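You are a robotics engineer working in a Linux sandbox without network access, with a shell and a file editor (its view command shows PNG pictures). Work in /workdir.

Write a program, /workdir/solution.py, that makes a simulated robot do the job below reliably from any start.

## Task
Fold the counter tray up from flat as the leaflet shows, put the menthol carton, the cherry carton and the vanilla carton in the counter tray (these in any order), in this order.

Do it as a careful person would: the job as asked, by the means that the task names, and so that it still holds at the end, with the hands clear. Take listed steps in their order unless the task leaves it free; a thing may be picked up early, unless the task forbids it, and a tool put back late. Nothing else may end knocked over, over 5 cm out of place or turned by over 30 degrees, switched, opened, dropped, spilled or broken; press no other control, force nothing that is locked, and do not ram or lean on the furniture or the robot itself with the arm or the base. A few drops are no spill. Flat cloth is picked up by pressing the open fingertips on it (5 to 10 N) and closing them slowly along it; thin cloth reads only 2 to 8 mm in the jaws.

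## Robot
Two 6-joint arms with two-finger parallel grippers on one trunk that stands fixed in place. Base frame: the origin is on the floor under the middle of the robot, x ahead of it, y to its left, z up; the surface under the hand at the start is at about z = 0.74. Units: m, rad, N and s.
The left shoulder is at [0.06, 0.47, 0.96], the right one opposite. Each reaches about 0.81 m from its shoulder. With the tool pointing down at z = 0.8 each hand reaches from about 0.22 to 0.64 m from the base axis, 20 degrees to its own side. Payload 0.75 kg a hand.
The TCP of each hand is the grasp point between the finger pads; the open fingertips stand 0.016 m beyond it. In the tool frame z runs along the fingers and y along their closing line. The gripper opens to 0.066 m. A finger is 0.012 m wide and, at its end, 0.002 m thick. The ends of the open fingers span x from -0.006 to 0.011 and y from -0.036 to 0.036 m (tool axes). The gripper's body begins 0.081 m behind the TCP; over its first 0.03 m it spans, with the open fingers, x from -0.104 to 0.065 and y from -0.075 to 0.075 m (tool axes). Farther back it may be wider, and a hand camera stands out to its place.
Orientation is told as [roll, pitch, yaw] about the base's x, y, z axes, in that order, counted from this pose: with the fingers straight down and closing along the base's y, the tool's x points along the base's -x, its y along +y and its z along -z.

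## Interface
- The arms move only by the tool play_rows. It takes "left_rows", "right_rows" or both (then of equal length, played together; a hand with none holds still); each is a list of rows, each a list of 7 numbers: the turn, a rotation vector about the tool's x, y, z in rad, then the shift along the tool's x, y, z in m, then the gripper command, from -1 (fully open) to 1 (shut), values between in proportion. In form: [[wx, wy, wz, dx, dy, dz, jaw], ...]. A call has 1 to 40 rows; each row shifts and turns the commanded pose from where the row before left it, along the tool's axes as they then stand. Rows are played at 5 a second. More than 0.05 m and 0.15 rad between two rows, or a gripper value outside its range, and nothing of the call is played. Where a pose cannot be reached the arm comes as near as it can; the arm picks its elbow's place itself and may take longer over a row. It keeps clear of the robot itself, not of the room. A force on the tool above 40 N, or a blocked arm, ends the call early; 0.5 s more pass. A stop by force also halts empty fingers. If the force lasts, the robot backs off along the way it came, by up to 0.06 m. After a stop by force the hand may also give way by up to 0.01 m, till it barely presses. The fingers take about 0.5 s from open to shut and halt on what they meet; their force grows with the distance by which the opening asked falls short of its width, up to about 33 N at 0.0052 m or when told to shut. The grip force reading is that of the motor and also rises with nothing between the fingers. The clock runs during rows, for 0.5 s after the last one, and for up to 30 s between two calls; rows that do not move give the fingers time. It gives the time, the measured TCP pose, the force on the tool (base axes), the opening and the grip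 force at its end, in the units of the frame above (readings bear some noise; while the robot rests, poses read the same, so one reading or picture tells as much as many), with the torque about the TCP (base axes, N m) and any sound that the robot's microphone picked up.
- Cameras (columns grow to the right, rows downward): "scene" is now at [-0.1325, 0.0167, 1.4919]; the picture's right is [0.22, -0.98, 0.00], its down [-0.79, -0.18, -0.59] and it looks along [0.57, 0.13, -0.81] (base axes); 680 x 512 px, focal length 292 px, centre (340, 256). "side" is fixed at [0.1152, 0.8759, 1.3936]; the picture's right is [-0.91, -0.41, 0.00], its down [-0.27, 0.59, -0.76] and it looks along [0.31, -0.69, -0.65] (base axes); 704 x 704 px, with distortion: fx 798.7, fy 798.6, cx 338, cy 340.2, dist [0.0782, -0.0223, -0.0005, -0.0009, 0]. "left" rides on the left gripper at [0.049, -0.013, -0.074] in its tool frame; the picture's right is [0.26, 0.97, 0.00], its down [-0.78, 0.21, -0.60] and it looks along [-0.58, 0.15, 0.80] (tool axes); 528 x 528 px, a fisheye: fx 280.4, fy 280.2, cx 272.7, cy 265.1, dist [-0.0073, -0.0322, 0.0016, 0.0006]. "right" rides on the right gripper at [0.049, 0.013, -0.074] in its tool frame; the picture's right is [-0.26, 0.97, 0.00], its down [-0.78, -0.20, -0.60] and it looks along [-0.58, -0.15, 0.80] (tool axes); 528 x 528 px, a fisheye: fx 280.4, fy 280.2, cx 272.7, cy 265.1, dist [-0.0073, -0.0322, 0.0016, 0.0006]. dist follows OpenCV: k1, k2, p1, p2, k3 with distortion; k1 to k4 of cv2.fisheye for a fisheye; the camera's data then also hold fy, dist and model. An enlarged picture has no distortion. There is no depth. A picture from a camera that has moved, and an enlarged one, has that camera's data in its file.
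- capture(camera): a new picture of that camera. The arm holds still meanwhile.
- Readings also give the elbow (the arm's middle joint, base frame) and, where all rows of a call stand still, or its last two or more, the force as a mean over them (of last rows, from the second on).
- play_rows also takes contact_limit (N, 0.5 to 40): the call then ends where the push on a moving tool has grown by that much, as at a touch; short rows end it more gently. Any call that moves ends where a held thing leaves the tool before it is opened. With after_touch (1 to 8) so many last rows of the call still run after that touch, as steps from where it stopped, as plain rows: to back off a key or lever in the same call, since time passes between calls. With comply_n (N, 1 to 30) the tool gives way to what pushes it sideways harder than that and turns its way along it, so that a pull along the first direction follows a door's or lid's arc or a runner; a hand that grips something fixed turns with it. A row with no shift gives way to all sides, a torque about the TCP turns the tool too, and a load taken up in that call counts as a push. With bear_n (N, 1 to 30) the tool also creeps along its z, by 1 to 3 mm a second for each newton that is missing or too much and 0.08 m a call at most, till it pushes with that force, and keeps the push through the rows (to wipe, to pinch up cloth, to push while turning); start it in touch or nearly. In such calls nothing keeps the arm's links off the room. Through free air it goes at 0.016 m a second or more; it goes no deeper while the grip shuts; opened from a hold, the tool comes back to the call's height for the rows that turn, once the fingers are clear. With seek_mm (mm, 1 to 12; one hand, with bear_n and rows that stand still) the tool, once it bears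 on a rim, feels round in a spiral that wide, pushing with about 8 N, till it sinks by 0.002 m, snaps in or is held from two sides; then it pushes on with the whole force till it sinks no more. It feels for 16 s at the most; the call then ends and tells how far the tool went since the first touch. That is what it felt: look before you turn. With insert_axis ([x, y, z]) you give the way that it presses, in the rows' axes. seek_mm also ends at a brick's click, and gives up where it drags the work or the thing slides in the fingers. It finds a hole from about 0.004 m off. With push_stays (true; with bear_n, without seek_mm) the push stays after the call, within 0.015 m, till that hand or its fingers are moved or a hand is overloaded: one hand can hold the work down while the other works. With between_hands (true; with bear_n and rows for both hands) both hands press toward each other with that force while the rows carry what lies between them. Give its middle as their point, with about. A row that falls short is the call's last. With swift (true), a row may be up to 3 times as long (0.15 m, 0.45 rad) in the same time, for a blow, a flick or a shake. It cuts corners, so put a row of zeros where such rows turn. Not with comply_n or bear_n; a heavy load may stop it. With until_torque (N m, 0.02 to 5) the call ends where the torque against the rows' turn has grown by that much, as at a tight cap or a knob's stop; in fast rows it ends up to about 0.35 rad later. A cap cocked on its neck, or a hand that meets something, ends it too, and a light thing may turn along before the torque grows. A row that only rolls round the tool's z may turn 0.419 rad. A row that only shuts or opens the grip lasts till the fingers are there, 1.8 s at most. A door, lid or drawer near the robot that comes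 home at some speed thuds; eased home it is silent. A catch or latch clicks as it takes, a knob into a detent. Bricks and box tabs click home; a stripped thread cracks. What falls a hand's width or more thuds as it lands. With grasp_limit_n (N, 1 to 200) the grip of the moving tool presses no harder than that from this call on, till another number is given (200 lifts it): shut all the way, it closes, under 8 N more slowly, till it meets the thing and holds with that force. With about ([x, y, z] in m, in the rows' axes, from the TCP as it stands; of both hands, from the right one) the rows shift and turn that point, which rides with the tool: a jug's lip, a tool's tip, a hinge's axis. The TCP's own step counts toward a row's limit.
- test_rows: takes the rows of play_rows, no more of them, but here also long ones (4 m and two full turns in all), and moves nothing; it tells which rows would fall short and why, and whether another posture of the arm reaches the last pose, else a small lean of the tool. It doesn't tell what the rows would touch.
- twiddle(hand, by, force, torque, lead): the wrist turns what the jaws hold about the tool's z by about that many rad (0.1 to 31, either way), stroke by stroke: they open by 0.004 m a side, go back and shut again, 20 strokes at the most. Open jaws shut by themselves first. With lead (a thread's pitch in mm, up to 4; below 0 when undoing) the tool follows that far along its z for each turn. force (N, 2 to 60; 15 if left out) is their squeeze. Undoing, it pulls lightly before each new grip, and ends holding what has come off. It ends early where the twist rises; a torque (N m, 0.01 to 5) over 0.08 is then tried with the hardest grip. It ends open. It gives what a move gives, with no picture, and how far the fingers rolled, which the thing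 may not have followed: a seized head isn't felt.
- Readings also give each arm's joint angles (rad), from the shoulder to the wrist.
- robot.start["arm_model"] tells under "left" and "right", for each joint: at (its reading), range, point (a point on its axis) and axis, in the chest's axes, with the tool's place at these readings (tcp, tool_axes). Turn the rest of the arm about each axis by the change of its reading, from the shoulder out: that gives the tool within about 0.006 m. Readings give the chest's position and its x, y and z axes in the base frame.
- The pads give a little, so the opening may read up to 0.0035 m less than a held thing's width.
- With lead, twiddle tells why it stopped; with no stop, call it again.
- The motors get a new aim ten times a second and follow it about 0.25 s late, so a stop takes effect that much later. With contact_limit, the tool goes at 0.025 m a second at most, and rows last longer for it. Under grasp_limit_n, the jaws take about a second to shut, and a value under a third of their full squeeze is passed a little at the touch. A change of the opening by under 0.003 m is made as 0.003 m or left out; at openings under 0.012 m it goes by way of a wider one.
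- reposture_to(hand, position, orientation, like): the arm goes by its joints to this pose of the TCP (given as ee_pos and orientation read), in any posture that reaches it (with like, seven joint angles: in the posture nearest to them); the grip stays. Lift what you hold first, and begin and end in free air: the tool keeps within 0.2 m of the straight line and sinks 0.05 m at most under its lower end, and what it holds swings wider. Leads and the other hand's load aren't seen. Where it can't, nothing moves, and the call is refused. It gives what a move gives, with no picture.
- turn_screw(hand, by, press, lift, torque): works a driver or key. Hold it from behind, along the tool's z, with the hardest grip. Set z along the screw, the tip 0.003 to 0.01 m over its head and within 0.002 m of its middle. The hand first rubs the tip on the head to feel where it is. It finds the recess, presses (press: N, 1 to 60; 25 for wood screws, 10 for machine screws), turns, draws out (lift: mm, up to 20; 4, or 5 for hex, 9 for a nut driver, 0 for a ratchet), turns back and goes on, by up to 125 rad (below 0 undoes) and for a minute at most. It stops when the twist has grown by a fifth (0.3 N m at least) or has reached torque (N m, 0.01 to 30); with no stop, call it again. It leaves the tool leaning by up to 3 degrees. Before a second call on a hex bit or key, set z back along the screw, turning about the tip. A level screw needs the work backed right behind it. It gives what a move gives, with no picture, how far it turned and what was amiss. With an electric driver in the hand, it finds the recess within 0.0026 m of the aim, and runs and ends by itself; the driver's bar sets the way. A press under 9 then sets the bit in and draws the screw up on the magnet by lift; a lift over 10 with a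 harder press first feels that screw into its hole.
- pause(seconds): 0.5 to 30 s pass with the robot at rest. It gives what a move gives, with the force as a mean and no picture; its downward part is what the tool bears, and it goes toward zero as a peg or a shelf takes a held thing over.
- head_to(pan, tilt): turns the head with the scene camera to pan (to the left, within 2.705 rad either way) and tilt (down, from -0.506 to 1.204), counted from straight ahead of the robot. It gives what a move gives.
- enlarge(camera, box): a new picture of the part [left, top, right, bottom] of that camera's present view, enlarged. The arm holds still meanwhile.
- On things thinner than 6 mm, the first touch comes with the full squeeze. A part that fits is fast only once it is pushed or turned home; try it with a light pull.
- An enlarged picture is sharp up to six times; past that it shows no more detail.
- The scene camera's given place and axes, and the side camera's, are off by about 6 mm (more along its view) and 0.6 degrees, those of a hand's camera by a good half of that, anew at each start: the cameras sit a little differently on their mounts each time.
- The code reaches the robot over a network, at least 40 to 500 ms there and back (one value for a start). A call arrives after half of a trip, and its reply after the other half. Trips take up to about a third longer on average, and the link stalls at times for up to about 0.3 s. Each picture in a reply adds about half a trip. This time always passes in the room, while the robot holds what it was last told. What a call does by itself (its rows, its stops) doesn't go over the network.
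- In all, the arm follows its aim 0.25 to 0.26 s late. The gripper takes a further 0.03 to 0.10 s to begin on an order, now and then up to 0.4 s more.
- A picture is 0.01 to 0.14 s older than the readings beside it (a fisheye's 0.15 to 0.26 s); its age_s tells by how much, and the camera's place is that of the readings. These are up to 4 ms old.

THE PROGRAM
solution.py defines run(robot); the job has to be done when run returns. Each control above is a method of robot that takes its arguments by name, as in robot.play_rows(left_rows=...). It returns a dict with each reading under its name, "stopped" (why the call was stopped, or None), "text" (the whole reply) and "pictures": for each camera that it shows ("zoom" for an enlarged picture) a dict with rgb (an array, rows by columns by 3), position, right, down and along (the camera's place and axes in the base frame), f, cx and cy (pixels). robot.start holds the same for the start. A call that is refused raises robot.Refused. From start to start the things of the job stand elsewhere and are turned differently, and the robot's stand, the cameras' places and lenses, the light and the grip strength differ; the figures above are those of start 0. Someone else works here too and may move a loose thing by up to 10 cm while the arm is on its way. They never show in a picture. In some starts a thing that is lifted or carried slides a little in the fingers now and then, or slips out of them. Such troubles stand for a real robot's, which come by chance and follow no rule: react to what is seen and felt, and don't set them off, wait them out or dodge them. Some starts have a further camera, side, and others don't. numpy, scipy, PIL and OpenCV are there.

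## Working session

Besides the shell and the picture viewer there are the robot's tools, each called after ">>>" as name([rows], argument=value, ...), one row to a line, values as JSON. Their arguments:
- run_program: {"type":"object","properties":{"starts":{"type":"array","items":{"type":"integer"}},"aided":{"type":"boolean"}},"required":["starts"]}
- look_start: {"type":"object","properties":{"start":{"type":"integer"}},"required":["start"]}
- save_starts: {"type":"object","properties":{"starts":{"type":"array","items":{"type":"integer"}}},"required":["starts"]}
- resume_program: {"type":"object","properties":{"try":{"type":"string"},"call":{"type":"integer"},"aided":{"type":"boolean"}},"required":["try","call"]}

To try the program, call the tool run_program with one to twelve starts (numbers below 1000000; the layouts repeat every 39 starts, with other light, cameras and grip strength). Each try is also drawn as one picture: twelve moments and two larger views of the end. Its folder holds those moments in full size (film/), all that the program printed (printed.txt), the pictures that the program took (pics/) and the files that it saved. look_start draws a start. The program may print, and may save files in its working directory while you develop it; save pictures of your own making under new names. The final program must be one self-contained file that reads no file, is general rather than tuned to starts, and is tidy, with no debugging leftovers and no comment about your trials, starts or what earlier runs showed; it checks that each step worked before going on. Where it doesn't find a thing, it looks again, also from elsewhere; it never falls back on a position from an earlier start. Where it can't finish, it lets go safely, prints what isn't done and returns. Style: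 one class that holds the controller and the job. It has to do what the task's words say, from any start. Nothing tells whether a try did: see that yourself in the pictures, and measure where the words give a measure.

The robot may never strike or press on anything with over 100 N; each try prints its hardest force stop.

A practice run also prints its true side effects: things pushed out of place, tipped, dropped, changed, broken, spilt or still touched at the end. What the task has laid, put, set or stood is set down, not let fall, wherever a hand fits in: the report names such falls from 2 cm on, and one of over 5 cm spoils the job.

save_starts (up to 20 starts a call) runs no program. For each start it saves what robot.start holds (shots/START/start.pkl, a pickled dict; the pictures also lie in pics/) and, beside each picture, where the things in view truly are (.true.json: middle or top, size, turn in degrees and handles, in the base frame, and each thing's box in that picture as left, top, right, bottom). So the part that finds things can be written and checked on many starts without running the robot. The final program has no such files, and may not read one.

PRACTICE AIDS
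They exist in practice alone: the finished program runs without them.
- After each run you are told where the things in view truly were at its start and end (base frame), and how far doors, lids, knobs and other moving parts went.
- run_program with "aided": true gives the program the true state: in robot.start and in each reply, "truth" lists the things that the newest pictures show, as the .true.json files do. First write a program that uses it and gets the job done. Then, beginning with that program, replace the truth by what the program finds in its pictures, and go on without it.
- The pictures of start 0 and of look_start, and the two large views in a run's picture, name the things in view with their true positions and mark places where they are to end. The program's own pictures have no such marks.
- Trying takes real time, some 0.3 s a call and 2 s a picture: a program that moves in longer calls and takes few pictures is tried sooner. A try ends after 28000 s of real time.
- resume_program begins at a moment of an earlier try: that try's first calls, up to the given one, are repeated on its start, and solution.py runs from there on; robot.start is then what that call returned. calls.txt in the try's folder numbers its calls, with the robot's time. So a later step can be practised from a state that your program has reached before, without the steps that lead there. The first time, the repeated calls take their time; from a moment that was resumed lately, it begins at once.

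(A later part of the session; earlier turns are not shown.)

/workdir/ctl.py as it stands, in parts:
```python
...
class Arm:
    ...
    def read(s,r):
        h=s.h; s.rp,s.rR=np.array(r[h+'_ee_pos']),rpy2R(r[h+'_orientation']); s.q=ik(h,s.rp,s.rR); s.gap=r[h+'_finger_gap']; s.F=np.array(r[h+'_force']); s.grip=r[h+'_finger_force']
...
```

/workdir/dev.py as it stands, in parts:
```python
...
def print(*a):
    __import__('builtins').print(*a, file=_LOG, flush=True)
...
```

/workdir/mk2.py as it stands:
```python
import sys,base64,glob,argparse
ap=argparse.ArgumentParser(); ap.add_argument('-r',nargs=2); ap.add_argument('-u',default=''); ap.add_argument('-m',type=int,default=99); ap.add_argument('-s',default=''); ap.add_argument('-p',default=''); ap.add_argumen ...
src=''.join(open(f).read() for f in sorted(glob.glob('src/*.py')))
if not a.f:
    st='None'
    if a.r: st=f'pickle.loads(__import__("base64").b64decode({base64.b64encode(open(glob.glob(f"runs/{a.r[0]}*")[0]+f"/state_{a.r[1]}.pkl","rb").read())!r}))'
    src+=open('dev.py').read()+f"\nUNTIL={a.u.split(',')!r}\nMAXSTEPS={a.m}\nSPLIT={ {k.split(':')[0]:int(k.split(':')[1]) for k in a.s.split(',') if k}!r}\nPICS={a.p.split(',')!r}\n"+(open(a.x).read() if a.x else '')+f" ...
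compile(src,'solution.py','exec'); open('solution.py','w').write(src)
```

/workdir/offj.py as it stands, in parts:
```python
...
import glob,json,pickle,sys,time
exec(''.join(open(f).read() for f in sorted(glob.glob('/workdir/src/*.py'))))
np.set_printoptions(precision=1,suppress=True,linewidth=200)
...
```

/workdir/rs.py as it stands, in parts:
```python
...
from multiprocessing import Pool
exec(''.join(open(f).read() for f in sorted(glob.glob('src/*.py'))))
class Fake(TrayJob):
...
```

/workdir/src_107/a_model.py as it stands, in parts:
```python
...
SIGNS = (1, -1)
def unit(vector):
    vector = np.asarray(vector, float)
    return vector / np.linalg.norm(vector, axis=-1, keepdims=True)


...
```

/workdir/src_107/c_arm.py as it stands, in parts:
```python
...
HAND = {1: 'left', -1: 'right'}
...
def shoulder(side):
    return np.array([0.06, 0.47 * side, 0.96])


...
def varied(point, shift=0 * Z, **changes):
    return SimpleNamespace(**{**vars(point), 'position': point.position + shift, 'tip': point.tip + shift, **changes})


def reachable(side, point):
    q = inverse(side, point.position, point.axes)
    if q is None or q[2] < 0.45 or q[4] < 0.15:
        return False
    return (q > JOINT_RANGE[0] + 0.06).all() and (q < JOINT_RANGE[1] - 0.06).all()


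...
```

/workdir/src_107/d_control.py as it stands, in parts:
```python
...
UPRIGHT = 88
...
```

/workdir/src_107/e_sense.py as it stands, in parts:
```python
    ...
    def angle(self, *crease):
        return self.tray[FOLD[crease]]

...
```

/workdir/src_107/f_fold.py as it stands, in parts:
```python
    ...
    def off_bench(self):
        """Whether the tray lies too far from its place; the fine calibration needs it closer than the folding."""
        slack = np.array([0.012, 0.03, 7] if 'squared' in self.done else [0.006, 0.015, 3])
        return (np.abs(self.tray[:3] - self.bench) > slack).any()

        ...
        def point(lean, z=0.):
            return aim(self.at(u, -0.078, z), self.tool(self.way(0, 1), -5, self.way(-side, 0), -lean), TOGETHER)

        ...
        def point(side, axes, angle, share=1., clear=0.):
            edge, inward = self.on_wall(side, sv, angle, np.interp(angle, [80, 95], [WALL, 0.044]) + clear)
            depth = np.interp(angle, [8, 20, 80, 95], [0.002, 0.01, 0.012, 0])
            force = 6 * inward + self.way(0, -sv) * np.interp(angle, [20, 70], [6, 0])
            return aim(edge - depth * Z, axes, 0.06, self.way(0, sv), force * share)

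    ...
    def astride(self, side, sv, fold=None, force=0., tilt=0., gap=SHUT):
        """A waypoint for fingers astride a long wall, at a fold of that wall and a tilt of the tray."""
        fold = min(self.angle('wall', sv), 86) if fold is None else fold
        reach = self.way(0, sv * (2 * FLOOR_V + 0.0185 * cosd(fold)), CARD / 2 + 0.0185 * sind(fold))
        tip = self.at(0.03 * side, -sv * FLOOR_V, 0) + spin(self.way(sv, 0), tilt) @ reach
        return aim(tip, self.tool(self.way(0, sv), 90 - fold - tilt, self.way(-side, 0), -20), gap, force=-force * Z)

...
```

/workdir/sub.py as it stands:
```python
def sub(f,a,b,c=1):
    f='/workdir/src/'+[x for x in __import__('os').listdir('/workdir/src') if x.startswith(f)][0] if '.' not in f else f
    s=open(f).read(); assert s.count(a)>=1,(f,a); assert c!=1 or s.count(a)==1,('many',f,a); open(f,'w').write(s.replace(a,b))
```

View /workdir/v/a.png

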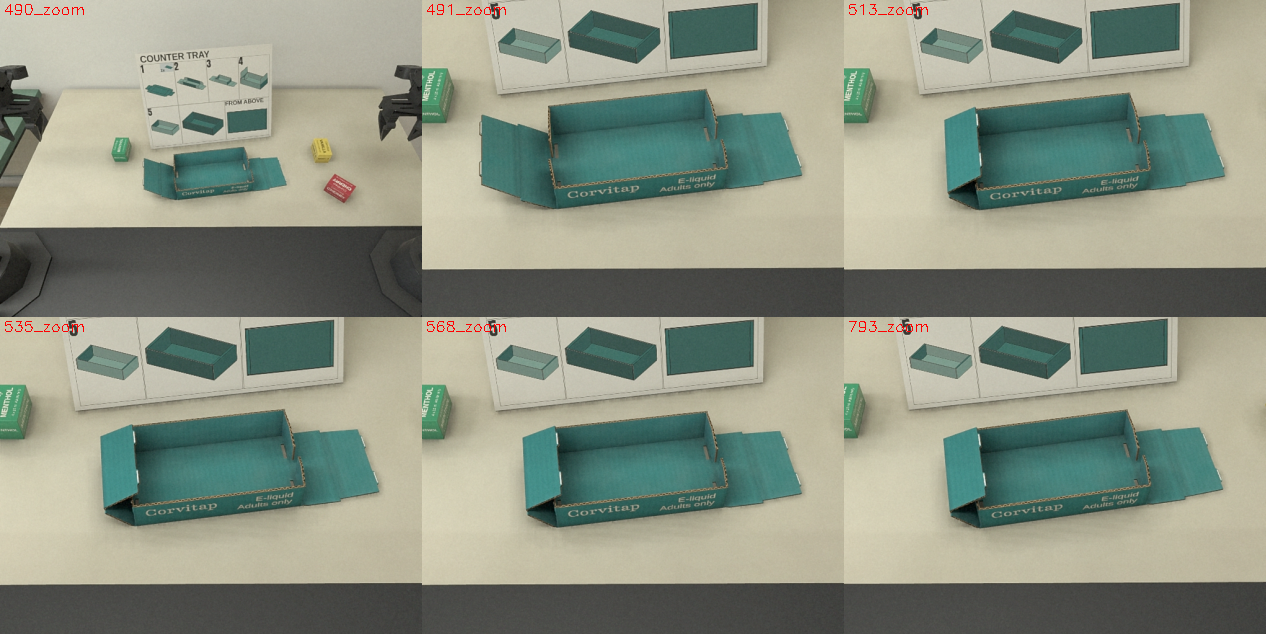

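```bash
cd /workdir; python3 - <<'E'
from sub import sub
sub('c_', '''def between(start, end, step, angle):''', '''def drawn_in(side, point):
    """The waypoint, brought a little nearer to the shoulder if the arm needs that to get there."""
    toward = unit((shoulder(side) - point.position) * [1, 1, 0])
    nearer = (varied(point, toward * distance) for distance in np.arange(0, 0.061, 0.01))
    return next((near for near in nearer if reachable(side, near)), point)


def between(start, end, step, angle):''')
sub('d_', '''        up, over = (varied(p, Z * max(height - p.position[2], 0), force=0 * Z) for p in (start, point))
''', '''        up, over = (drawn_in(side, varied(p, Z * max(height - p.position[2], 0), force=0 * Z)) for p in (start, point))
''')
E
python3 rs.py; sed -i 's/^poses=list.*/import os\nposes=list(itertools.product(*eval(os.environ.get("P","(0.365,0.385,0.395,0.407),(-0.03,0,0.03),(76,83,90,97,104)"))))/' rs.py; echo L14; P="(0.378,0.39,0.402),(-0.03,0,0.03),(91,98,105)" python3 rs.py | grep -v ' 0 $'; echo L26;  P="(0.378,0.39,0.402),(0.01,0.05,0.09),(71,78,85)" python3 rs.py | grep -v ' 0 $'; echo L17;  P="(0.393,0.405,0.417),(-0.03,0,0.03),(83,90,97)" python3 rs.py | grep -v ' 0 $'
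```

```text
crack() [] 0 
raise_near_wall() [0, 8] 16 365,-30,76 365,30,104 385,-30,76 385,30,104 395,-30,76 395,0,76 395,0,104 395,30,104 407,-30,76 407,-30,83 407,-30,104 407,0,76 407,0,104 407,30,76
scoop_wall(-1,) [65, 22] 0 
scoop_wall(1,) [25, 50] 0 
crease_wall(-1,) [65, 49] 2 395,0,76 407,0,76
crease_wall(1,) [65, 88] 0 
fold_ear(1, 1) [88, 88, -20, -20, -20] 0 
fold_ear(1, -1) [88, 88, -20, -20, -20] 5 385,30,104 395,30,104 407,-30,76 407,30,97 407,30,104
fold_ear(-1, 1) [88, 88, -20, -20, -20] 0 
fold_ear(-1, -1) [88, 88, -20, -20, -20] 5 385,-30,76 395,-30,76 407,-30,76 407,-30,83 407,30,104
raise_end(1,) [78, 77] 0 
raise_end(-1,) [88, 88, 90, 90, 90] 0 
set_wall(1,) [74, 74, 35, 0, 0] 0 
set_wall(1,) [86, 86, 35, 0, 0] 0 
set_wall(-1,) [74, 74, 35, 0, 0] 23 365,0,104 365,30,97 365,30,104 385,-30,104 385,0,97 385,0,104 385,30,90 385,30,97 385,30,104 395,-30,104 395,0,97 395,0,104 395,30,90 395,30,97
set_wall(-1,) [86, 86, 35, 0, 0] 4 385,30,104 395,30,104 407,30,97 407,30,104
set_wall(1,) [80, 80, 90, 90, 90] 0 
set_wall(-1,) [80, 80, 90, 90, 90] 12 365,-30,76 385,-30,76 385,-30,83 385,0,76 395,-30,76 395,-30,83 395,0,76 407,-30,76 407,-30,83 407,-30,90 407,0,76 407,0,83
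roll_end(1,) [88, 88, 35, 3, 3] 0 
roll_end(1,) [88, 88, 52, 32, 74] 0 
roll_end(-1,) [88, 88, 35, 3, 3] 0 
roll_end(-1,) [88, 88, 52, 32, 74] 0 
seat_end(1,) [88, 88] 0 
seat_end(-1,) [88, 88] 0 
L14
raise_near_wall() [0, 8] 7 378,30,105 390,0,105 390,30,105 402,-30,105 402,0,105 402,30,98 402,30,105
fold_ear(1, -1) [88, 88, -20, -20, -20] 4 378,30,105 390,30,105 402,30,98 402,30,105
fold_ear(-1, -1) [88, 88, -20, -20, -20] 1 402,30,105
set_wall(-1,) [74, 74, 35, 0, 0] 15 378,0,105 378,30,98 378,30,105 390,-30,105 390,0,98 390,0,105 390,30,91 390,30,98 390,30,105 402,-30,105 402,0,98 402,0,105 402,30,91 402,30,98
set_wall(-1,) [86, 86, 35, 0, 0] 3 390,30,105 402,30,98 402,30,105
L26
crack() [] 2 390,90,85 402,90,85
raise_near_wall() [0, 8] 8 378,10,71 390,10,71 390,50,71 390,90,85 402,10,71 402,10,78 402,50,71 402,90,85
scoop_wall(-1,) [65, 22] 1 402,10,71
crease_wall(-1,) [65, 49] 2 390,10,71 402,10,71
fold_ear(1, 1) [88, 88, -20, -20, -20] 9 378,10,71 378,50,71 378,90,71 390,10,71 390,50,71 390,90,71 402,10,71 402,50,71 402,90,71
fold_ear(1, -1) [88, 88, -20, -20, -20] 6 378,90,85 390,90,78 390,90,85 402,90,71 402,90,78 402,90,85
fold_ear(-1, 1) [88, 88, -20, -20, -20] 2 378,90,71 390,90,71
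set_wall(-1,) [74, 74, 35, 0, 0] 9 378,90,78 378,90,85 390,50,85 390,90,78 390,90,85 402,50,85 402,90,71 402,90,78 402,90,85
set_wall(-1,) [86, 86, 35, 0, 0] 2 390,90,85 402,90,85
set_wall(-1,) [80, 80, 90, 90, 90] 4 378,10,71 390,10,71 402,10,71 402,10,78
roll_end(-1,) [88, 88, 35, 3, 3] 1 402,90,85
roll_end(-1,) [88, 88, 52, 32, 74] 1 402,90,85
L17
raise_near_wall() [0, 8] 4 405,-30,83 405,30,97 417,-30,83 417,30,97
fold_ear(1, -1) [88, 88, -20, -20, -20] 3 405,30,97 417,30,90 417,30,97
fold_ear(-1, -1) [88, 88, -20, -20, -20] 3 405,-30,83 417,-30,83 417,-30,90
set_wall(-1,) [74, 74, 35, 0, 0] 12 393,0,97 393,30,90 393,30,97 405,0,97 405,30,90 405,30,97 417,-30,97 417,0,90 417,0,97 417,30,83 417,30,90 417,30,97
set_wall(-1,) [86, 86, 35, 0, 0] 1 417,30,97
set_wall(-1,) [80, 80, 90, 90, 90] 6 393,-30,83 405,-30,83 405,-30,90 417,-30,83 417,-30,90 417,0,83
```

```bash
cd /workdir; cp src_107/* src/; python3 - <<'E'
from sub import sub
sub('c_', '''def shoulder(side):''', '''class OutOfReach(RuntimeError):
    """A hand cannot get to where a step needs it."""


def shoulder(side):''')
sub('c_', "raise RuntimeError(f'the {HAND[side]} hand cannot reach that far')", "raise OutOfReach(f'the {HAND[side]} hand cannot reach that far')")
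sub('d_', "raise RuntimeError(f'the {HAND[side]} hand cannot reach that far')", "raise OutOfReach(f'the {HAND[side]} hand cannot reach that far')")
sub('f_', """                return lean
        raise RuntimeError('the tray is out of reach')""", """                return lean
        raise OutOfReach('the tray is out of reach')""")
sub('d_', """        self.cartons, self.unseen = {}, []
""", """        self.stretched = False  # whether a step was out of reach since the tray was last moved
        self.cartons, self.unseen = {}, []
""")
sub('e_', '''        """Whether the tray lies too far from its place; the fine calibration needs it closer than the folding."""
        slack = np.array([0.012, 0.03, 7] if 'squared' in self.done else [0.006, 0.015, 3])
''', '''        """Whether the tray lies too far from its place; the fine calibration and a stretched arm need it closer."""
        slack = np.array([0.012, 0.03, 7] if 'squared' in self.done and not self.stretched else [0.006, 0.015, 3])
''')
sub('e_', '''        for sv, side in itertools.product(SIGNS, sorted(SIGNS, key=lambda side: -side * self.tray[1])):
            point = self.astride(side, sv, gap=0.045)
            if (self.angle('wall', sv) > 55 and not 15 < self.angle('outer', side) < 80
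''', '''        self.stretched = False
        for sv, side in itertools.product(SIGNS, sorted(SIGNS, key=lambda side: -side * self.tray[1])):
            point = self.astride(side, sv, gap=0.045)
            if (self.angle('wall', sv) > LEAST_FOLD[sv] - 12 and not 15 < self.angle('outer', side) < 80
''')
sub('f_', "fold = min(self.angle('wall', sv), 86) if fold is None else fold", "fold = np.clip(self.angle('wall', sv), LEAST_FOLD[sv], 86) if fold is None else fold")
sub('d_', """UPRIGHT = 88
""", """UPRIGHT = 88
# The flattest fold to which a hand tilts for a long wall; tilting out over the far one costs reach.
LEAST_FOLD = {1: 67, -1: 84}
""")
sub('h_', """                if abs(self.angle('wall', sv) - UPRIGHT) > 2 and self.tries[self.set_wall, sv] < 3:
""", """                askew = abs(self.angle('wall', sv) - UPRIGHT)
                if askew > 2 and self.tries[self.set_wall, sv] < (8 if askew > 5 else 3):
""")
sub('h_', """            print(f'{step.__name__}: {trouble}')
""", """            print(f'{step.__name__}: {trouble}')
            self.stretched |= isinstance(trouble, OutOfReach)
""")
E
python3 rs.py set_wall; for P in "(0.384,0.39,0.396),(-0.015,0,0.015),(95,98,101)" "(0.384,0.39,0.396),(0.025,0.05,0.075),(75,78,81)" "(0.399,0.405,0.411),(-0.015,0,0.015),(87,90,93)"; do echo $P; P="$P" python3 rs.py | grep -v ' 0 $'; done; grep -c . runs/10[0-6]_start{14,53,26,65}/log.txt 2>/dev/null; grep -h "set_wall" runs/10[5-6]_start*/log.txt | grep -c STEP
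```

```text
set_wall(1,) [74, 74, 35, 0, 0] 0 
set_wall(1,) [86, 86, 35, 0, 0] 0 
set_wall(-1,) [74, 74, 35, 0, 0] 24 365,0,104 365,30,97 365,30,104 385,-30,104 385,0,97 385,0,104 385,30,90 385,30,97 385,30,104 395,-30,104 395,0,97 395,0,104 395,30,90 395,30,97
set_wall(-1,) [86, 86, 35, 0, 0] 6 385,30,104 395,30,97 395,30,104 407,0,104 407,30,97 407,30,104
set_wall(1,) [80, 80, 90, 90, 90] 0 
set_wall(-1,) [80, 80, 90, 90, 90] 14 365,-30,76 385,-30,76 385,-30,83 385,0,76 395,-30,76 395,-30,83 395,-30,90 395,0,76 407,-30,76 407,-30,83 407,-30,90 407,0,76 407,0,83 407,30,76
(0.384,0.39,0.396),(-0.015,0,0.015),(95,98,101)
raise_near_wall() [0, 8] 2 390,15,101 396,15,101
set_wall(-1,) [74, 74, 35, 0, 0] 25 384,-15,98 384,-15,101 384,0,95 384,0,98 384,0,101 384,15,95 384,15,98 384,15,101 390,-15,98 390,-15,101 390,0,95 390,0,98 390,0,101 390,15,95
(0.384,0.39,0.396),(0.025,0.05,0.075),(75,78,81)
raise_near_wall() [0, 8] 1 396,25,75
fold_ear(1, -1) [88, 88, -20, -20, -20] 1 396,75,81
set_wall(-1,) [74, 74, 35, 0, 0] 10 384,75,78 384,75,81 390,50,81 390,75,75 390,75,78 390,75,81 396,50,81 396,75,75 396,75,78 396,75,81
set_wall(-1,) [80, 80, 90, 90, 90] 1 396,25,75
(0.399,0.405,0.411),(-0.015,0,0.015),(87,90,93)
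set_wall(-1,) [74, 74, 35, 0, 0] 19 399,0,90 399,0,93 399,15,87 399,15,90 399,15,93 405,-15,93 405,0,90 405,0,93 405,15,87 405,15,90 405,15,93 411,-15,90 411,-15,93 411,0,87
set_wall(-1,) [80, 80, 90, 90, 90] 5 399,-15,87 405,-15,87 411,-15,87 411,-15,90 411,0,87
runs/101_start65/log.txt:43
12Traceback (most recent call last):
  File "<stdin>", line 16, in <module>
  File "/workdir/sub.py", line 3, in sub
    s=open(f).read(); assert s.count(a)>=1,(f,a); assert c!=1 or s.count(a)==1,('many',f,a); open(f,'w').write(s.replace(a,b))
                             ^^^^^^^^^^^^^
AssertionError: ('/workdir/src/e_sense.py', '        """Whether the tray lies too far from its place; the fine calibration needs it closer than the folding."""\n        slack = np.array([0.012, 0.03, 7] if \'squared\' in self.done else [0.006, 0.015, 3])\n')
```

```bash
cd /workdir; grep -n "def off_bench\|def move_tray\|def astride\|^UPRIGHT\|def folding_step\|def attempt" src/*.py; python3 - <<'E'
import glob
def sub(a,b):
    fs=[f for f in glob.glob('src/*.py') if a in open(f).read()]; assert len(fs)==1,(a,fs)
    s=open(fs[0]).read(); assert s.count(a)==1; open(fs[0],'w').write(s.replace(a,b))
sub('''        """Whether the tray lies too far from its place; the fine calibration needs it closer than the folding."""
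        slack = np.array([0.012, 0.03, 7] if 'squared' in self.done else [0.006, 0.015, 3])
''', '''        """Whether the tray lies too far from its place; the fine calibration and a stretched arm need it closer."""
        slack = np.array([0.012, 0.03, 7] if 'squared' in self.done and not self.stretched else [0.006, 0.015, 3])
''')
sub('''        for sv, side in itertools.product(SIGNS, sorted(SIGNS, key=lambda side: -side * self.tray[1])):
            point = self.astride(side, sv, gap=0.045)
            if (self.angle('wall', sv) > 55 and not 15 < self.angle('outer', side) < 80
''', '''        self.stretched = False
        for sv, side in itertools.product(SIGNS, sorted(SIGNS, key=lambda side: -side * self.tray[1])):
            point = self.astride(side, sv, gap=0.045)
            if (self.angle('wall', sv) > LEAST_FOLD[sv] - 12 and not 15 < self.angle('outer', side) < 80
''')
sub("fold = min(self.angle('wall', sv), 86) if fold is None else fold", "fold = np.clip(self.angle('wall', sv), LEAST_FOLD[sv], 86) if fold is None else fold")
sub("""UPRIGHT = 88
""", """UPRIGHT = 88
# The flattest fold to which a hand tilts for a long wall; tilting out over the far one costs reach.
LEAST_FOLD = {1: 67, -1: 84}
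""")
sub("""                if abs(self.angle('wall', sv) - UPRIGHT) > 2 and self.tries[self.set_wall, sv] < 3:
""", """                askew = abs(self.angle('wall', sv) - UPRIGHT)
                if askew > 2 and self.tries[self.set_wall, sv] < (8 if askew > 5 else 3):
""")
sub("""            print(f'{step.__name__}: {trouble}')
""", """            print(f'{step.__name__}: {trouble}')
            self.stretched |= isinstance(trouble, OutOfReach)
""")
E
python3 rs.py set_wall; for P in "(0.384,0.39,0.396),(-0.015,0,0.015),(95,98,101)" "(0.384,0.39,0.396),(0.025,0.05,0.075),(75,78,81)" "(0.399,0.405,0.411),(-0.015,0,0.015),(87,90,93)"; do echo $P; P="$P" python3 rs.py | grep -v ' 0 $'; done; diff -r src_107 src | grep -c '^>'
```

```text
src/d_control.py:9:UPRIGHT = 88
src/f_fold.py:18:    def off_bench(self):
src/f_fold.py:36:    def move_tray(self):
src/f_fold.py:301:    def astride(self, side, sv, fold=None, force=0., tilt=0., gap=SHUT):
src/g_job.py:185:    def folding_step(self):
src/g_job.py:253:    def attempt(self, step, *arguments):
set_wall(1,) [74, 74, 35, 0, 0] 0 
set_wall(1,) [86, 86, 35, 0, 0] 0 
set_wall(-1,) [74, 74, 35, 0, 0] 8 365,30,104 385,30,104 395,0,104 395,30,97 395,30,104 407,0,104 407,30,97 407,30,104
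set_wall(-1,) [86, 86, 35, 0, 0] 6 385,30,104 395,30,97 395,30,104 407,0,104 407,30,97 407,30,104
set_wall(1,) [80, 80, 90, 90, 90] 0 
set_wall(-1,) [80, 80, 90, 90, 90] 8 365,-30,76 385,-30,76 395,-30,76 395,-30,83 395,0,76 407,-30,76 407,-30,83 407,0,76
(0.384,0.39,0.396),(-0.015,0,0.015),(95,98,101)
raise_near_wall() [0, 8] 2 390,15,101 396,15,101
set_wall(-1,) [74, 74, 35, 0, 0] 2 390,15,101 396,15,101
(0.384,0.39,0.396),(0.025,0.05,0.075),(75,78,81)
raise_near_wall() [0, 8] 1 396,25,75
fold_ear(1, -1) [88, 88, -20, -20, -20] 1 396,75,81
set_wall(-1,) [74, 74, 35, 0, 0] 1 396,75,81
(0.399,0.405,0.411),(-0.015,0,0.015),(87,90,93)
18
```

```bash
cd /workdir; cat > sub2.py <<'E'
import glob
def sub(a,b):
    fs=[f for f in glob.glob('/workdir/src/*.py') if a in open(f).read()]; assert len(fs)==1,(a,fs)
    s=open(fs[0]).read(); assert s.count(a)==1; open(fs[0],'w').write(s.replace(a,b))
E
python3 - <<'E'
from sub2 import sub
sub('''        """Whether the tray lies too far from its place; the fine calibration and a stretched arm need it closer."""
        slack = np.array([0.012, 0.03, 7] if 'squared' in self.done and not self.stretched else [0.006, 0.015, 3])
''','''        """Whether the tray lies too far from its place; the fine calibration needs it closer than the folding."""
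        slack = np.array([0.012, 0.03, 7] if 'squared' in self.done else [0.006, 0.015, 3])
''')
sub("""            if self.off_bench():
                return self.move_tray,""","""            if self.stretched or self.off_bench():
                return self.move_tray,""")
E
diff -r src_107 src | grep '^[<>]'; python3 mk2.py
```

```text
> class OutOfReach(RuntimeError):
>     """A hand cannot get to where a step needs it."""
> 
> 
<         raise RuntimeError(f'the {HAND[side]} hand cannot reach that far')
>         raise OutOfReach(f'the {HAND[side]} hand cannot reach that far')
> # The flattest fold to which a hand tilts for a long wall; tilting out over the far one costs reach.
> LEAST_FOLD = {1: 67, -1: 84}
>         self.stretched = False  # whether a step was out of reach since the tray was last moved
<             raise RuntimeError(f'the {HAND[side]} hand cannot reach that far')
>             raise OutOfReach(f'the {HAND[side]} hand cannot reach that far')
>         self.stretched = False
<             if (self.angle('wall', sv) > 55 and not 15 < self.angle('outer', side) < 80
>             if (self.angle('wall', sv) > LEAST_FOLD[sv] - 12 and not 15 < self.angle('outer', side) < 80
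<         raise RuntimeError('the tray is out of reach')
>         raise OutOfReach('the tray is out of reach')
<         fold = min(self.angle('wall', sv), 86) if fold is None else fold
>         fold = np.clip(self.angle('wall', sv), LEAST_FOLD[sv], 86) if fold is None else fold
<                 if abs(self.angle('wall', sv) - UPRIGHT) > 2 and self.tries[self.set_wall, sv] < 3:
>                 askew = abs(self.angle('wall', sv) - UPRIGHT)
>                 if askew > 2 and self.tries[self.set_wall, sv] < (8 if askew > 5 else 3):
<             if self.off_bench():
>             if self.stretched or self.off_bench():
>             self.stretched |= isinstance(trouble, OutOfReach)
```

>>> run_program(starts=[141,142,143,144,145,146,147,148,149,170], aided=true)

```text
start 141: the program ran to its end; ended at 1149 s after 609 calls; force stops 0; side effects: none; picture: runs/110_start141/film.png
truly, at the start (base frame, m): counter tray middle [0.356, -0.016, 0.741], turned -141.0 degrees; menthol carton middle [0.508, 0.364, 0.762], turned -9.0 degrees; counter tray inside top [0.359, -0.019, 0.743], turned -141.0 degrees; cherry carton middle [0.429, -0.262, 0.762], turned 85.0 degrees; vanilla carton middle [0.303, -0.272, 0.762], turned 174.0 degrees; counter tray left front ear middle [0.411, 0.139, 0.741], turned to 0.0 degrees (shut 90.0, open 0.0); counter tray front wall middle [0.301, 0.053, 0.741], turned to 0.0 degrees (shut 90.0, open 0.0); counter tray right back ear middle [0.301, -0.17, 0.741], turned to 0.0 degrees (shut 90.0, open 0.0); counter tray right outer wall middle [0.245, -0.105, 0.741], turned to 0.0 degrees (shut 90.0, open 0.0); counter tray left outer wall middle [0.467, 0.073, 0.741], turned to 0.0 degrees (shut 90.0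, open 0.0); counter tray right wall top middle [0.221, -0.123, 0.741], turned to 0.0 degrees (shut 90.0, open 0.0); counter tray back wall middle [0.411, -0.084, 0.741], turned to 0.0 degrees (shut 90.0, open 0.0); counter tray left wall top middle [0.491, 0.092, 0.741], turned to 0.0 degrees (shut 90.0, open 0.0); counter tray right inner wall middle [0.199, -0.142, 0.741], turned to 0.0 degrees (shut 90.0, open 0.0); counter tray left inner wall middle [0.514, 0.11, 0.741], turned to 0.0 degrees (shut 90.0, open 0.0); counter tray right front ear middle [0.193, -0.035, 0.741], turned to 0.0 degrees (shut 90.0, open 0.0)
truly, at the end (base frame, m): counter tray middle [0.39, -0.001, 0.741], turned -89.0 degrees; menthol carton middle [0.388, 0.065, 0.765], turned 1.0 degrees; counter tray inside top [0.394, -0.001, 0.743], turned -89.0 degrees; cherry carton middle [0.39, -0.065, 0.765], turned -179.0 degrees; vanilla carton middle [0.391, -0.002, 0.765], turned 2.0 degrees; counter tray left wall top middle [0.387, 0.112, 0.794], turned to 91.8 degrees (shut 90.0, open 0.0); counter tray right wall top middle [0.393, -0.113, 0.795], turned to 88.6 degrees (shut 90.0, open 0.0); counter tray left outer wall middle [0.387, 0.115, 0.768], turned to 89.5 degrees (shut 90.0, open 0.0); counter tray left front ear middle [0.352, 0.111, 0.767], turned to 89.5 degrees (shut 90.0, open 0.0); counter tray right outer wall middle [0.393, -0.117, 0.768], turned to 89.5 degrees (shut 90.0, open 0.0); counter tray left inner wall middle [0.387, 0.108, 0.768], turned to 87.5 degrees (shut 90.0, open 0.0); counter tray left back ear middle [0.421, 0.113, 0.767], turned to 89.5 degrees (shut 90.0, open 0.0); counter tray right inner wall middle [0.393, -0.11, 0.769], turned to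 90.7 degrees (shut 90.0, open 0.0); counter tray right back ear middle [0.427, -0.112, 0.767], turned to 89.5 degrees (shut 90.0, open 0.0)
truly, parts that move: counter tray left front ear turns from 90 (shut) to 0 (open) degrees: 0 at the start, -60.2 to 164.2 on the way, 89.5 at the end; counter tray front wall turns from 90 (shut) to 0 (open) degrees: 0 at the start, 0 to 155.7 on the way, 89.4 at the end; counter tray right back ear turns from 90 (shut) to 0 (open) degrees: 0 at the start, -66.3 to 166.8 on the way, 89.5 at the end; counter tray right outer wall turns from 90 (shut) to 0 (open) degrees: 0 at the start, -2.1 to 90.5 on the way, 89.5 at the end; counter tray left outer wall turns from 90 (shut) to 0 (open) degrees: 0 at the start, -0.4 to 90.5 on the way, 89.5 at the end; counter tray right wall top turns from 90 (shut) to 0 (open) degrees: 0 at the start, -0.1 to 99.6 on the way, 88.6 at the end; counter tray back wall turns from 90 (shut) to 0 (open) degrees: 0 at the start, 0 to 158 on the way, 89.4 at the end; counter tray left wall top turns from 90 (shut) to 0 (open) degrees: 0 at the start, -0.8 to 99.6 on the way, 91.8 at the end

start 142: the program ran to its end; ended at 1040 s after 561 calls; force stops 0; side effects: none; picture: runs/110_start142/film.png
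truly, at the start (base frame, m): counter tray middle [0.514, 0.049, 0.741], turned -108.0 degrees; menthol carton middle [0.414, 0.287, 0.762], turned 51.0 degrees; counter tray inside top [0.518, 0.048, 0.743], turned -108.0 degrees; cherry carton middle [0.321, -0.09, 0.762], turned 172.0 degrees; vanilla carton middle [0.542, -0.339, 0.762], turned 43.0 degrees; counter tray front wall middle [0.43, 0.076, 0.741], turned to 0.0 degrees (shut 90.0, open 0.0); counter tray right front ear middle [0.389, -0.058, 0.741], turned to 0.0 degrees (shut 90.0, open 0.0); counter tray right inner wall middle [0.452, -0.143, 0.741], turned to 0.0 degrees (shut 90.0, open 0.0); counter tray right wall top middle [0.461, -0.115, 0.741], turned to 0.0 degrees (shut 90.0, open 0.0); counter tray left front ear middle [0.473, 0.208, 0.741], turned to 0.0 degrees (shut 90.0, open 0.0); counter tray right outer wall middle [0.47, -0.087, 0.741], turned to 0.0 degrees (shut 90.0, open 0.0); counter tray left outer wall middle [0.557, 0.185, 0.741], turned to 0.0 degrees (shut 90.0, open 0.0); counter tray right back ear middle [0.554, -0.11, 0.741], turned to 0.0 degrees (shut 90.0, open 0.0); counter tray left wall top middle [0.566, 0.213, 0.741], turned to 0.0 degrees (shut 90.0, open 0.0); counter tray left inner wall middle [0.575, 0.241, 0.741], turned to 0.0 degrees (shut 90.0, open 0.0); counter tray back wall middle [0.598, 0.022, 0.741], turned to 0.0 degrees (shut 90.0, open 0.0)
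truly, at the end (base frame, m): counter tray middle [0.397, -0.015, 0.741], turned -92.0 degrees; menthol carton middle [0.4, 0.052, 0.765], turned 179.0 degrees; counter tray inside top [0.401, -0.015, 0.743], turned -92.0 degrees; cherry carton middle [0.396, -0.079, 0.765], turned 178.0 degrees; vanilla carton middle [0.398, -0.015, 0.765], turned -2.0 degrees; counter tray right wall top middle [0.394, -0.127, 0.794], turned to 90.8 degrees (shut 90.0, open 0.0); counter tray right outer wall middle [0.394, -0.131, 0.768], turned to 89.5 degrees (shut 90.0, open 0.0); counter tray right front ear middle [0.359, -0.126, 0.767], turned to 89.5 degrees (shut 90.0, open 0.0); counter tray right inner wall middle [0.394, -0.124, 0.768], turned to 88.5 degrees (shut 90.0, open 0.0); counter tray right back ear middle [0.429, -0.128, 0.767], turned to 89.5 degrees (shut 90.0, open 0.0); counter tray left wall top middle [0.4, 0.098, 0.795], turned to 88.6 degrees (shut 90.0, open 0.0); counter tray left outer wall middle [0.4, 0.101, 0.768], turned to 89.5 degrees (shut 90.0, open 0.0); counter tray left front ear middle [0.366, 0.099, 0.767], turned to 89.5 degrees (shut 90.0, open 0.0); counter tray left inner wall middle [0.4, 0.094, 0.769], turned to 90.6 degrees (shut 90.0, open 0.0); counter tray left back ear middle [0.435, 0.097, 0.767], turned to 89.5 degrees (shut 90.0, open 0.0)
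truly, parts that move: counter tray front wall turns from 90 (shut) to 0 (open) degrees: 0 at the start, 0 to 156.7 on the way, 89.4 at the end; counter tray right front ear turns from 90 (shut) to 0 (open) degrees: 0 at the start, -62.9 to 160.5 on the way, 89.5 at the end; counter tray right inner wall turns from 90 (shut) to 0 (open) degrees: 0 at the start, -0.1 to 113.2 on the way, 88.5 at the end; counter tray right wall top turns from 90 (shut) to 0 (open) degrees: 0 at the start, 0 to 99.6 on the way, 90.8 at the end; counter tray left front ear turns from 90 (shut) to 0 (open) degrees: 0 at the start, -62.9 to 162.1 on the way, 89.5 at the end; counter tray right outer wall turns from 90 (shut) to 0 (open) degrees: 0 at the start, -0.1 to 90.5 on the way, 89.5 at the end; counter tray left outer wall turns from 90 (shut) to 0 (open) degrees: 0 at the start, -0.9 to 90.5 on the way, 89.5 at the end; counter tray right back ear turns from 90 (shut) to 0 (open) degrees: 0 at the start, -48.2 to 167.2 on the way, 89.5 at the end

start 143: the program ran to its end; ended at 1272 s after 576 calls; force stops 0; side effects: none; picture: runs/110_start143/film.png
truly, at the start (base frame, m): counter tray middle [0.307, 0.025, 0.741], turned 90.0 degrees; menthol carton middle [0.42, 0.388, 0.762], turned 135.0 degrees; counter tray inside top [0.303, 0.025, 0.743], turned 90.0 degrees; cherry carton middle [0.474, -0.293, 0.762], turned 78.0 degrees; vanilla carton middle [0.354, -0.288, 0.762], turned -134.0 degrees; counter tray right outer wall middle [0.306, 0.168, 0.741], turned to 0.0 degrees (shut 90.0, open 0.0); counter tray left wall top middle [0.308, -0.147, 0.741], turned to 0.0 degrees (shut 90.0, open 0.0); counter tray left outer wall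 middle [0.308, -0.117, 0.741], turned to 0.0 degrees (shut 90.0, open 0.0); counter tray right front ear middle [0.393, 0.165, 0.741], turned to 0.0 degrees (shut 90.0, open 0.0); counter tray left inner wall middle [0.309, -0.177, 0.741], turned to 0.0 degrees (shut 90.0, open 0.0); counter tray right wall top middle [0.306, 0.197, 0.741], turned to 0.0 degrees (shut 90.0, open 0.0); counter tray left front ear middle [0.395, -0.114, 0.741], turned to 0.0 degrees (shut 90.0, open 0.0); counter tray right inner wall middle [0.305, 0.227, 0.741], turned to 0.0 degrees (shut 90.0, open 0.0); counter tray left back ear middle [0.221, -0.115, 0.741], turned to 0.0 degrees (shut 90.0, open 0.0); counter tray front wall middle [0.395, 0.026, 0.741], turned to 0.0 degrees (shut 90.0, open 0.0); counter tray right back ear middle [0.219, 0.164, 0.741], turned to 0.0 degrees (shut 90.0, open 0.0)
truly, at the end (base frame, m): counter tray middle [0.374, 0.029, 0.741], turned 77.0 degrees; menthol carton middle [0.39, 0.091, 0.765], turned -14.0 degrees; counter tray inside top [0.37, 0.03, 0.743], turned 77.0 degrees; cherry carton middle [0.36, -0.033, 0.765], turned -13.0 degrees; vanilla carton middle [0.377, 0.029, 0.765], turned -13.0 degrees; counter tray right wall top middle [0.399, 0.139, 0.795], turned to 90.1 degrees (shut 90.0, open 0.0); counter tray right back ear middle [0.365, 0.146, 0.767], turned to 89.5 degrees (shut 90.0, open 0.0); counter tray right outer wall middle [0.399, 0.142, 0.768], turned to 89.5 degrees (shut 90.0, open 0.0); counter tray right inner wall middle [0.398, 0.135, 0.768], turned to 89.1 degrees (shut 90.0, open 0.0); counter tray right front ear middle [0.432, 0.131, 0.767], turned to 89.5 degrees (shut 90.0, open 0.0); counter tray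 left wall top middle [0.349, -0.081, 0.794], turned to 91.6 degrees (shut 90.0, open 0.0); counter tray left front ear middle [0.383, -0.089, 0.767], turned to 89.5 degrees (shut 90.0, open 0.0); counter tray left outer wall middle [0.348, -0.085, 0.768], turned to 89.5 degrees (shut 90.0, open 0.0); counter tray left inner wall middle [0.35, -0.078, 0.768], turned to 87.6 degrees (shut 90.0, open 0.0); counter tray left back ear middle [0.315, -0.074, 0.767], turned to 89.5 degrees (shut 90.0, open 0.0)
truly, parts that move: counter tray right outer wall turns from 90 (shut) to 0 (open) degrees: 0 at the start, -1.7 to 90.5 on the way, 89.5 at the end; counter tray left wall top turns from 90 (shut) to 0 (open) degrees: 0 at the start, 0 to 99.6 on the way, 91.6 at the end; counter tray left outer wall turns from 90 (shut) to 0 (open) degrees: 0 at the start, -3.2 to 90.5 on the way, 89.5 at the end; counter tray right front ear turns from 90 (shut) to 0 (open) degrees: 0 at the start, -35.2 to 167.1 on the way, 89.5 at the end; counter tray left inner wall turns from 90 (shut) to 0 (open) degrees: 0 at the start, 0 to 110.3 on the way, 87.6 at the end; counter tray right wall top turns from 90 (shut) to 0 (open) degrees: 0 at the start, -0.6 to 99.2 on the way, 90.1 at the end; counter tray left front ear turns from 90 (shut) to 0 (open) degrees: 0 at the start, -35.2 to 166.3 on the way, 89.5 at the end; counter tray right inner wall turns from 90 (shut) to 0 (open) degrees: 0 at the start, -0.1 to 111.6 on the way, 89.1 at the end

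start 144: the program ran to its end; ended at 1110 s after 608 calls; force stops 0; side effects: none; picture: runs/110_start144/film.png
truly, at the start (base frame, m): counter tray middle [0.319, 0.015, 0.741], turned -80.0 degrees; menthol carton middle [0.485, 0.224, 0.762], turned 153.0 degrees; counter tray inside top [0.323, 0.016, 0.743], turned -80.0 degrees; cherry carton middle [0.481, -0.221, 0.762], turned -19.0 degrees; vanilla carton middle [0.449, -0.344, 0.762], turned 138.0 degrees; counter tray right wall top middle [0.35, -0.155, 0.741], turned to 0.0 degrees (shut 90.0, open 0.0); counter tray right inner wall middle [0.355, -0.183, 0.741], turned to 0.0 degrees (shut 90.0, open 0.0); counter tray right outer wall middle [0.345, -0.125, 0.741], turned to 0.0 degrees (shut 90.0, open 0.0); counter tray right front ear middle [0.259, -0.138, 0.741], turned to 0.0 degrees (shut 90.0, open 0.0); counter tray left outer wall middle [0.293, 0.155, 0.741], turned to 0.0 degrees (shut 90.0, open 0.0); counter tray front wall middle [0.232, -0.001, 0.741], turned to 0.0 degrees (shut 90.0, open 0.0); counter tray left front ear middle [0.209, 0.137, 0.741], turned to 0.0 degrees (shut 90.0, open 0.0); counter tray left wall top middle [0.288, 0.185, 0.741], turned to 0.0 degrees (shut 90.0, open 0.0); counter tray right back ear middle [0.429, -0.107, 0.741], turned to 0.0 degrees (shut 90.0, open 0.0); counter tray back wall middle [0.406, 0.031, 0.741], turned to 0.0 degrees (shut 90.0, open 0.0); counter tray left back ear middle [0.379, 0.168, 0.741], turned to 0.0 degrees (shut 90.0, open 0.0)
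truly, at the end (base frame, m): counter tray middle [0.393, -0.005, 0.741], turned -90.0 degrees; menthol carton middle [0.396, 0.06, 0.765], turned 180.0 degrees; counter tray inside top [0.397, -0.005, 0.743], turned -90.0 degrees; cherry carton middle [0.397, -0.071, 0.765], turned -180.0 degrees; vanilla carton middle [0.392, -0.008, 0.765], turned 2.0 degrees; counter tray right wall top middle [0.394, -0.118, 0.794], turned to 90.6 degrees (shut 90.0, open 0.0); counter tray right outer wall middle [0.394, -0.122, 0.768], turned to 89.5 degrees (shut 90.0, open 0.0); counter tray left wall top middle [0.392, 0.107, 0.794], turned to 90.6 degrees (shut 90.0, open 0.0); counter tray right front ear middle [0.359, -0.118, 0.767], turned to 89.5 degrees (shut 90.0, open 0.0); counter tray right inner wall middle [0.394, -0.114, 0.768], turned to 88.6 degrees (shut 90.0, open 0.0); counter tray right back ear middle [0.429, -0.118, 0.767], turned to 89.5 degrees (shut 90.0, open 0.0); counter tray left outer wall middle [0.392, 0.111, 0.768], turned to 89.5 degrees (shut 90.0, open 0.0); counter tray left front ear middle [0.358, 0.107, 0.767], turned to 89.5 degrees (shut 90.0, open 0.0); counter tray left inner wall middle [0.392, 0.103, 0.768], turned to 88.6 degrees (shut 90.0, open 0.0); counter tray left back ear middle [0.427, 0.107, 0.767], turned to 89.5 degrees (shut 90.0, open 0.0)
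truly, parts that move: counter tray right wall top turns from 90 (shut) to 0 (open) degrees: 0 at the start, 0 to 99.4 on the way, 90.6 at the end; counter tray right inner wall turns from 90 (shut) to 0 (open) degrees: 0 at the start, 0 to 111 on the way, 88.6 at the end; counter tray right outer wall turns from 90 (shut) to 0 (open) degrees: 0 at the start, -2.6 to 90.5 on the way, 89.5 at the end; counter tray right front ear turns from 90 (shut) to 0 (open) degrees: 0 at the start, -60.4 to 161 on the way, 89.5 at the end; counter tray left outer wall turns from 90 (shut) to 0 (open) degrees: 0 at the start, -1.7 to 90.5 on the way, 89.5 at the end; counter tray front wall turns from 90 (shut) to 0 (open) degrees: 0 at the start, 0 to 155.7 on the way, 89.4 at the end; counter tray left front ear turns from 90 (shut) to 0 (open) degrees: 0 at the start, -60.4 to 160.5 on the way, 89.5 at the end; counter tray left wall top turns from 90 (shut) to 0 (open) degrees: 0 at the start, -0.5 to 99.3 on the way, 90.6 at the end

start 145: the program ran to its end; ended at 1174 s after 612 calls; force stops 1, the hardest at 40 N; side effects: none; picture: runs/110_start145/film.png
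truly, at the start (base frame, m): counter tray middle [0.432, 0.044, 0.741], turned -63.0 degrees; menthol carton middle [0.621, 0.286, 0.762], turned -35.0 degrees; counter tray inside top [0.436, 0.046, 0.743], turned -63.0 degrees; cherry carton middle [0.304, -0.276, 0.762], turned 2.0 degrees; vanilla carton middle [0.451, -0.239, 0.762], turned 151.0 degrees; counter tray left outer wall middle [0.368, 0.171, 0.741], turned to 0.0 degrees (shut 90.0, open 0.0); counter tray left wall top middle [0.354, 0.198, 0.741], turned to 0.0 degrees (shut 90.0, open 0.0); counter tray left inner wall middle [0.341, 0.224, 0.741], turned to 0.0 degrees (shut 90.0, open 0.0); counter tray left back ear middle [0.447, 0.208, 0.741], turned to 0.0 degrees (shut 90.0, open 0.0); counter tray left front ear middle [0.292, 0.13, 0.741], turned to 0.0 degrees (shut 90.0, open 0.0); counter tray right front ear middle [0.418, -0.12, 0.741], turned to 0.0 degrees (shut 90.0, open 0.0); counter tray right inner wall middle [0.523, -0.136, 0.741], turned to 0.0 degrees (shut 90.0, open 0.0); counter tray back wall middle [0.511, 0.084, 0.741], turned to 0.0 degrees (shut 90.0, open 0.0); counter tray right wall top middle [0.51, -0.11, 0.741], turned to 0.0 degrees (shut 90.0, open 0.0); counter tray right outer wall middle [0.497, -0.083, 0.741], turned to 0.0 degrees (shut 90.0, open 0.0); counter tray front wall middle [0.353, 0.004, 0.741], turned to 0.0 degrees (shut 90.0, open 0.0)
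truly, at the end (base frame, m): counter tray middle [0.396, -0.001, 0.741], turned -90.0 degrees; menthol carton middle [0.394, 0.063, 0.765], turned 179.0 degrees; counter tray inside top [0.4, -0.001, 0.743], turned -90.0 degrees; cherry carton middle [0.398, -0.067, 0.765], turned 0.0 degrees; vanilla carton middle [0.4, -0.002, 0.765], turned 0.0 degrees; counter tray left wall top middle [0.396, 0.112, 0.794], turned to 91.4 degrees (shut 90.0, open 0.0); counter tray right wall top middle [0.395, -0.114, 0.795], turned to 89.6 degrees (shut 90.0, open 0.0); counter tray left outer wall middle [0.396, 0.115, 0.768], turned to 89.5 degrees (shut 90.0, open 0.0); counter tray left front ear middle [0.362, 0.112, 0.767], turned to 89.5 degrees (shut 90.0, open 0.0); counter tray right outer wall middle [0.395, -0.117, 0.768], turned to 89.5 degrees (shut 90.0, open 0.0); counter tray left inner wall middle [0.396, 0.108, 0.768], turned to 87.9 degrees (shut 90.0, open 0.0); counter tray right front ear middle [0.36, -0.113, 0.767], turned to 89.5 degrees (shut 90.0, open 0.0); counter tray left back ear middle [0.431, 0.112, 0.767], turned to 89.5 degrees (shut 90.0, open 0.0); counter tray right inner wall middle [0.395, -0.11, 0.769], turned to 89.6 degrees (shut 90.0, open 0.0); counter tray right back ear middle [0.43, -0.114, 0.767], turned to 89.5 degrees (shut 90.0, open 0.0)
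truly, parts that move: counter tray left outer wall turns from 90 (shut) to 0 (open) degrees: 0 at the start, -2.2 to 90.5 on the way, 89.5 at the end; counter tray left wall top turns from 90 (shut) to 0 (open) degrees: 0 at the start, -1 to 99.3 on the way, 91.4 at the end; counter tray left inner wall turns from 90 (shut) to 0 (open) degrees: 0 at the start, -0.5 to 110 on the way, 87.9 at the end; counter tray left back ear turns from 90 (shut) to 0 (open) degrees: 0 at the start, -39.4 to 168.5 on the way, 89.5 at the end; counter tray left front ear turns from 90 (shut) to 0 (open) degrees: 0 at the start, -58.6 to 164.2 on the way, 89.5 at the end; counter tray right front ear turns from 90 (shut) to 0 (open) degrees: 0 at the start, -58.6 to 159.3 on the way, 89.5 at the end; counter tray right inner wall turns from 90 (shut) to 0 (open) degrees: 0 at the start, -0.1 to 111.8 on the way, 89.6 at the end; counter tray back wall turns from 90 (shut) to 0 (open) degrees: 0 at the start, 0 to 150 on the way, 89.4 at the end

start 146: the program ran to its end; ended at 1091 s after 569 calls; force stops 0; side effects: none; picture: runs/110_start146/film.png
truly, at the start (base frame, m): counter tray middle [0.372, 0.0, 0.741], turned 77.0 degrees; menthol carton middle [0.413, 0.396, 0.762], turned 30.0 degrees; counter tray inside top [0.369, 0.001, 0.743], turned 77.0 degrees; cherry carton middle [0.514, -0.253, 0.762], turned -61.0 degrees; vanilla carton middle [0.424, -0.24, 0.762], turned -179.0 degrees; counter tray left wall top middle [0.335, -0.168, 0.741], turned to 0.0 degrees (shut 90.0, open 0.0); counter tray left front ear middle [0.427, -0.155, 0.741], turned to 0.0 degrees (shut 90.0, open 0.0); counter tray left inner wall middle [0.328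, -0.197, 0.741], turned to 0.0 degrees (shut 90.0, open 0.0); counter tray left outer wall middle [0.341, -0.139, 0.741], turned to 0.0 degrees (shut 90.0, open 0.0); counter tray left back ear middle [0.257, -0.117, 0.741], turned to 0.0 degrees (shut 90.0, open 0.0); counter tray right back ear middle [0.318, 0.155, 0.741], turned to 0.0 degrees (shut 90.0, open 0.0); counter tray front wall middle [0.458, -0.019, 0.741], turned to 0.0 degrees (shut 90.0, open 0.0); counter tray right outer wall middle [0.404, 0.139, 0.741], turned to 0.0 degrees (shut 90.0, open 0.0); counter tray right wall top middle [0.41, 0.168, 0.741], turned to 0.0 degrees (shut 90.0, open 0.0); counter tray right inner wall middle [0.417, 0.197, 0.741], turned to 0.0 degrees (shut 90.0, open 0.0); counter tray back wall middle [0.286, 0.019, 0.741], turned to 0.0 degrees (shut 90.0, open 0.0)
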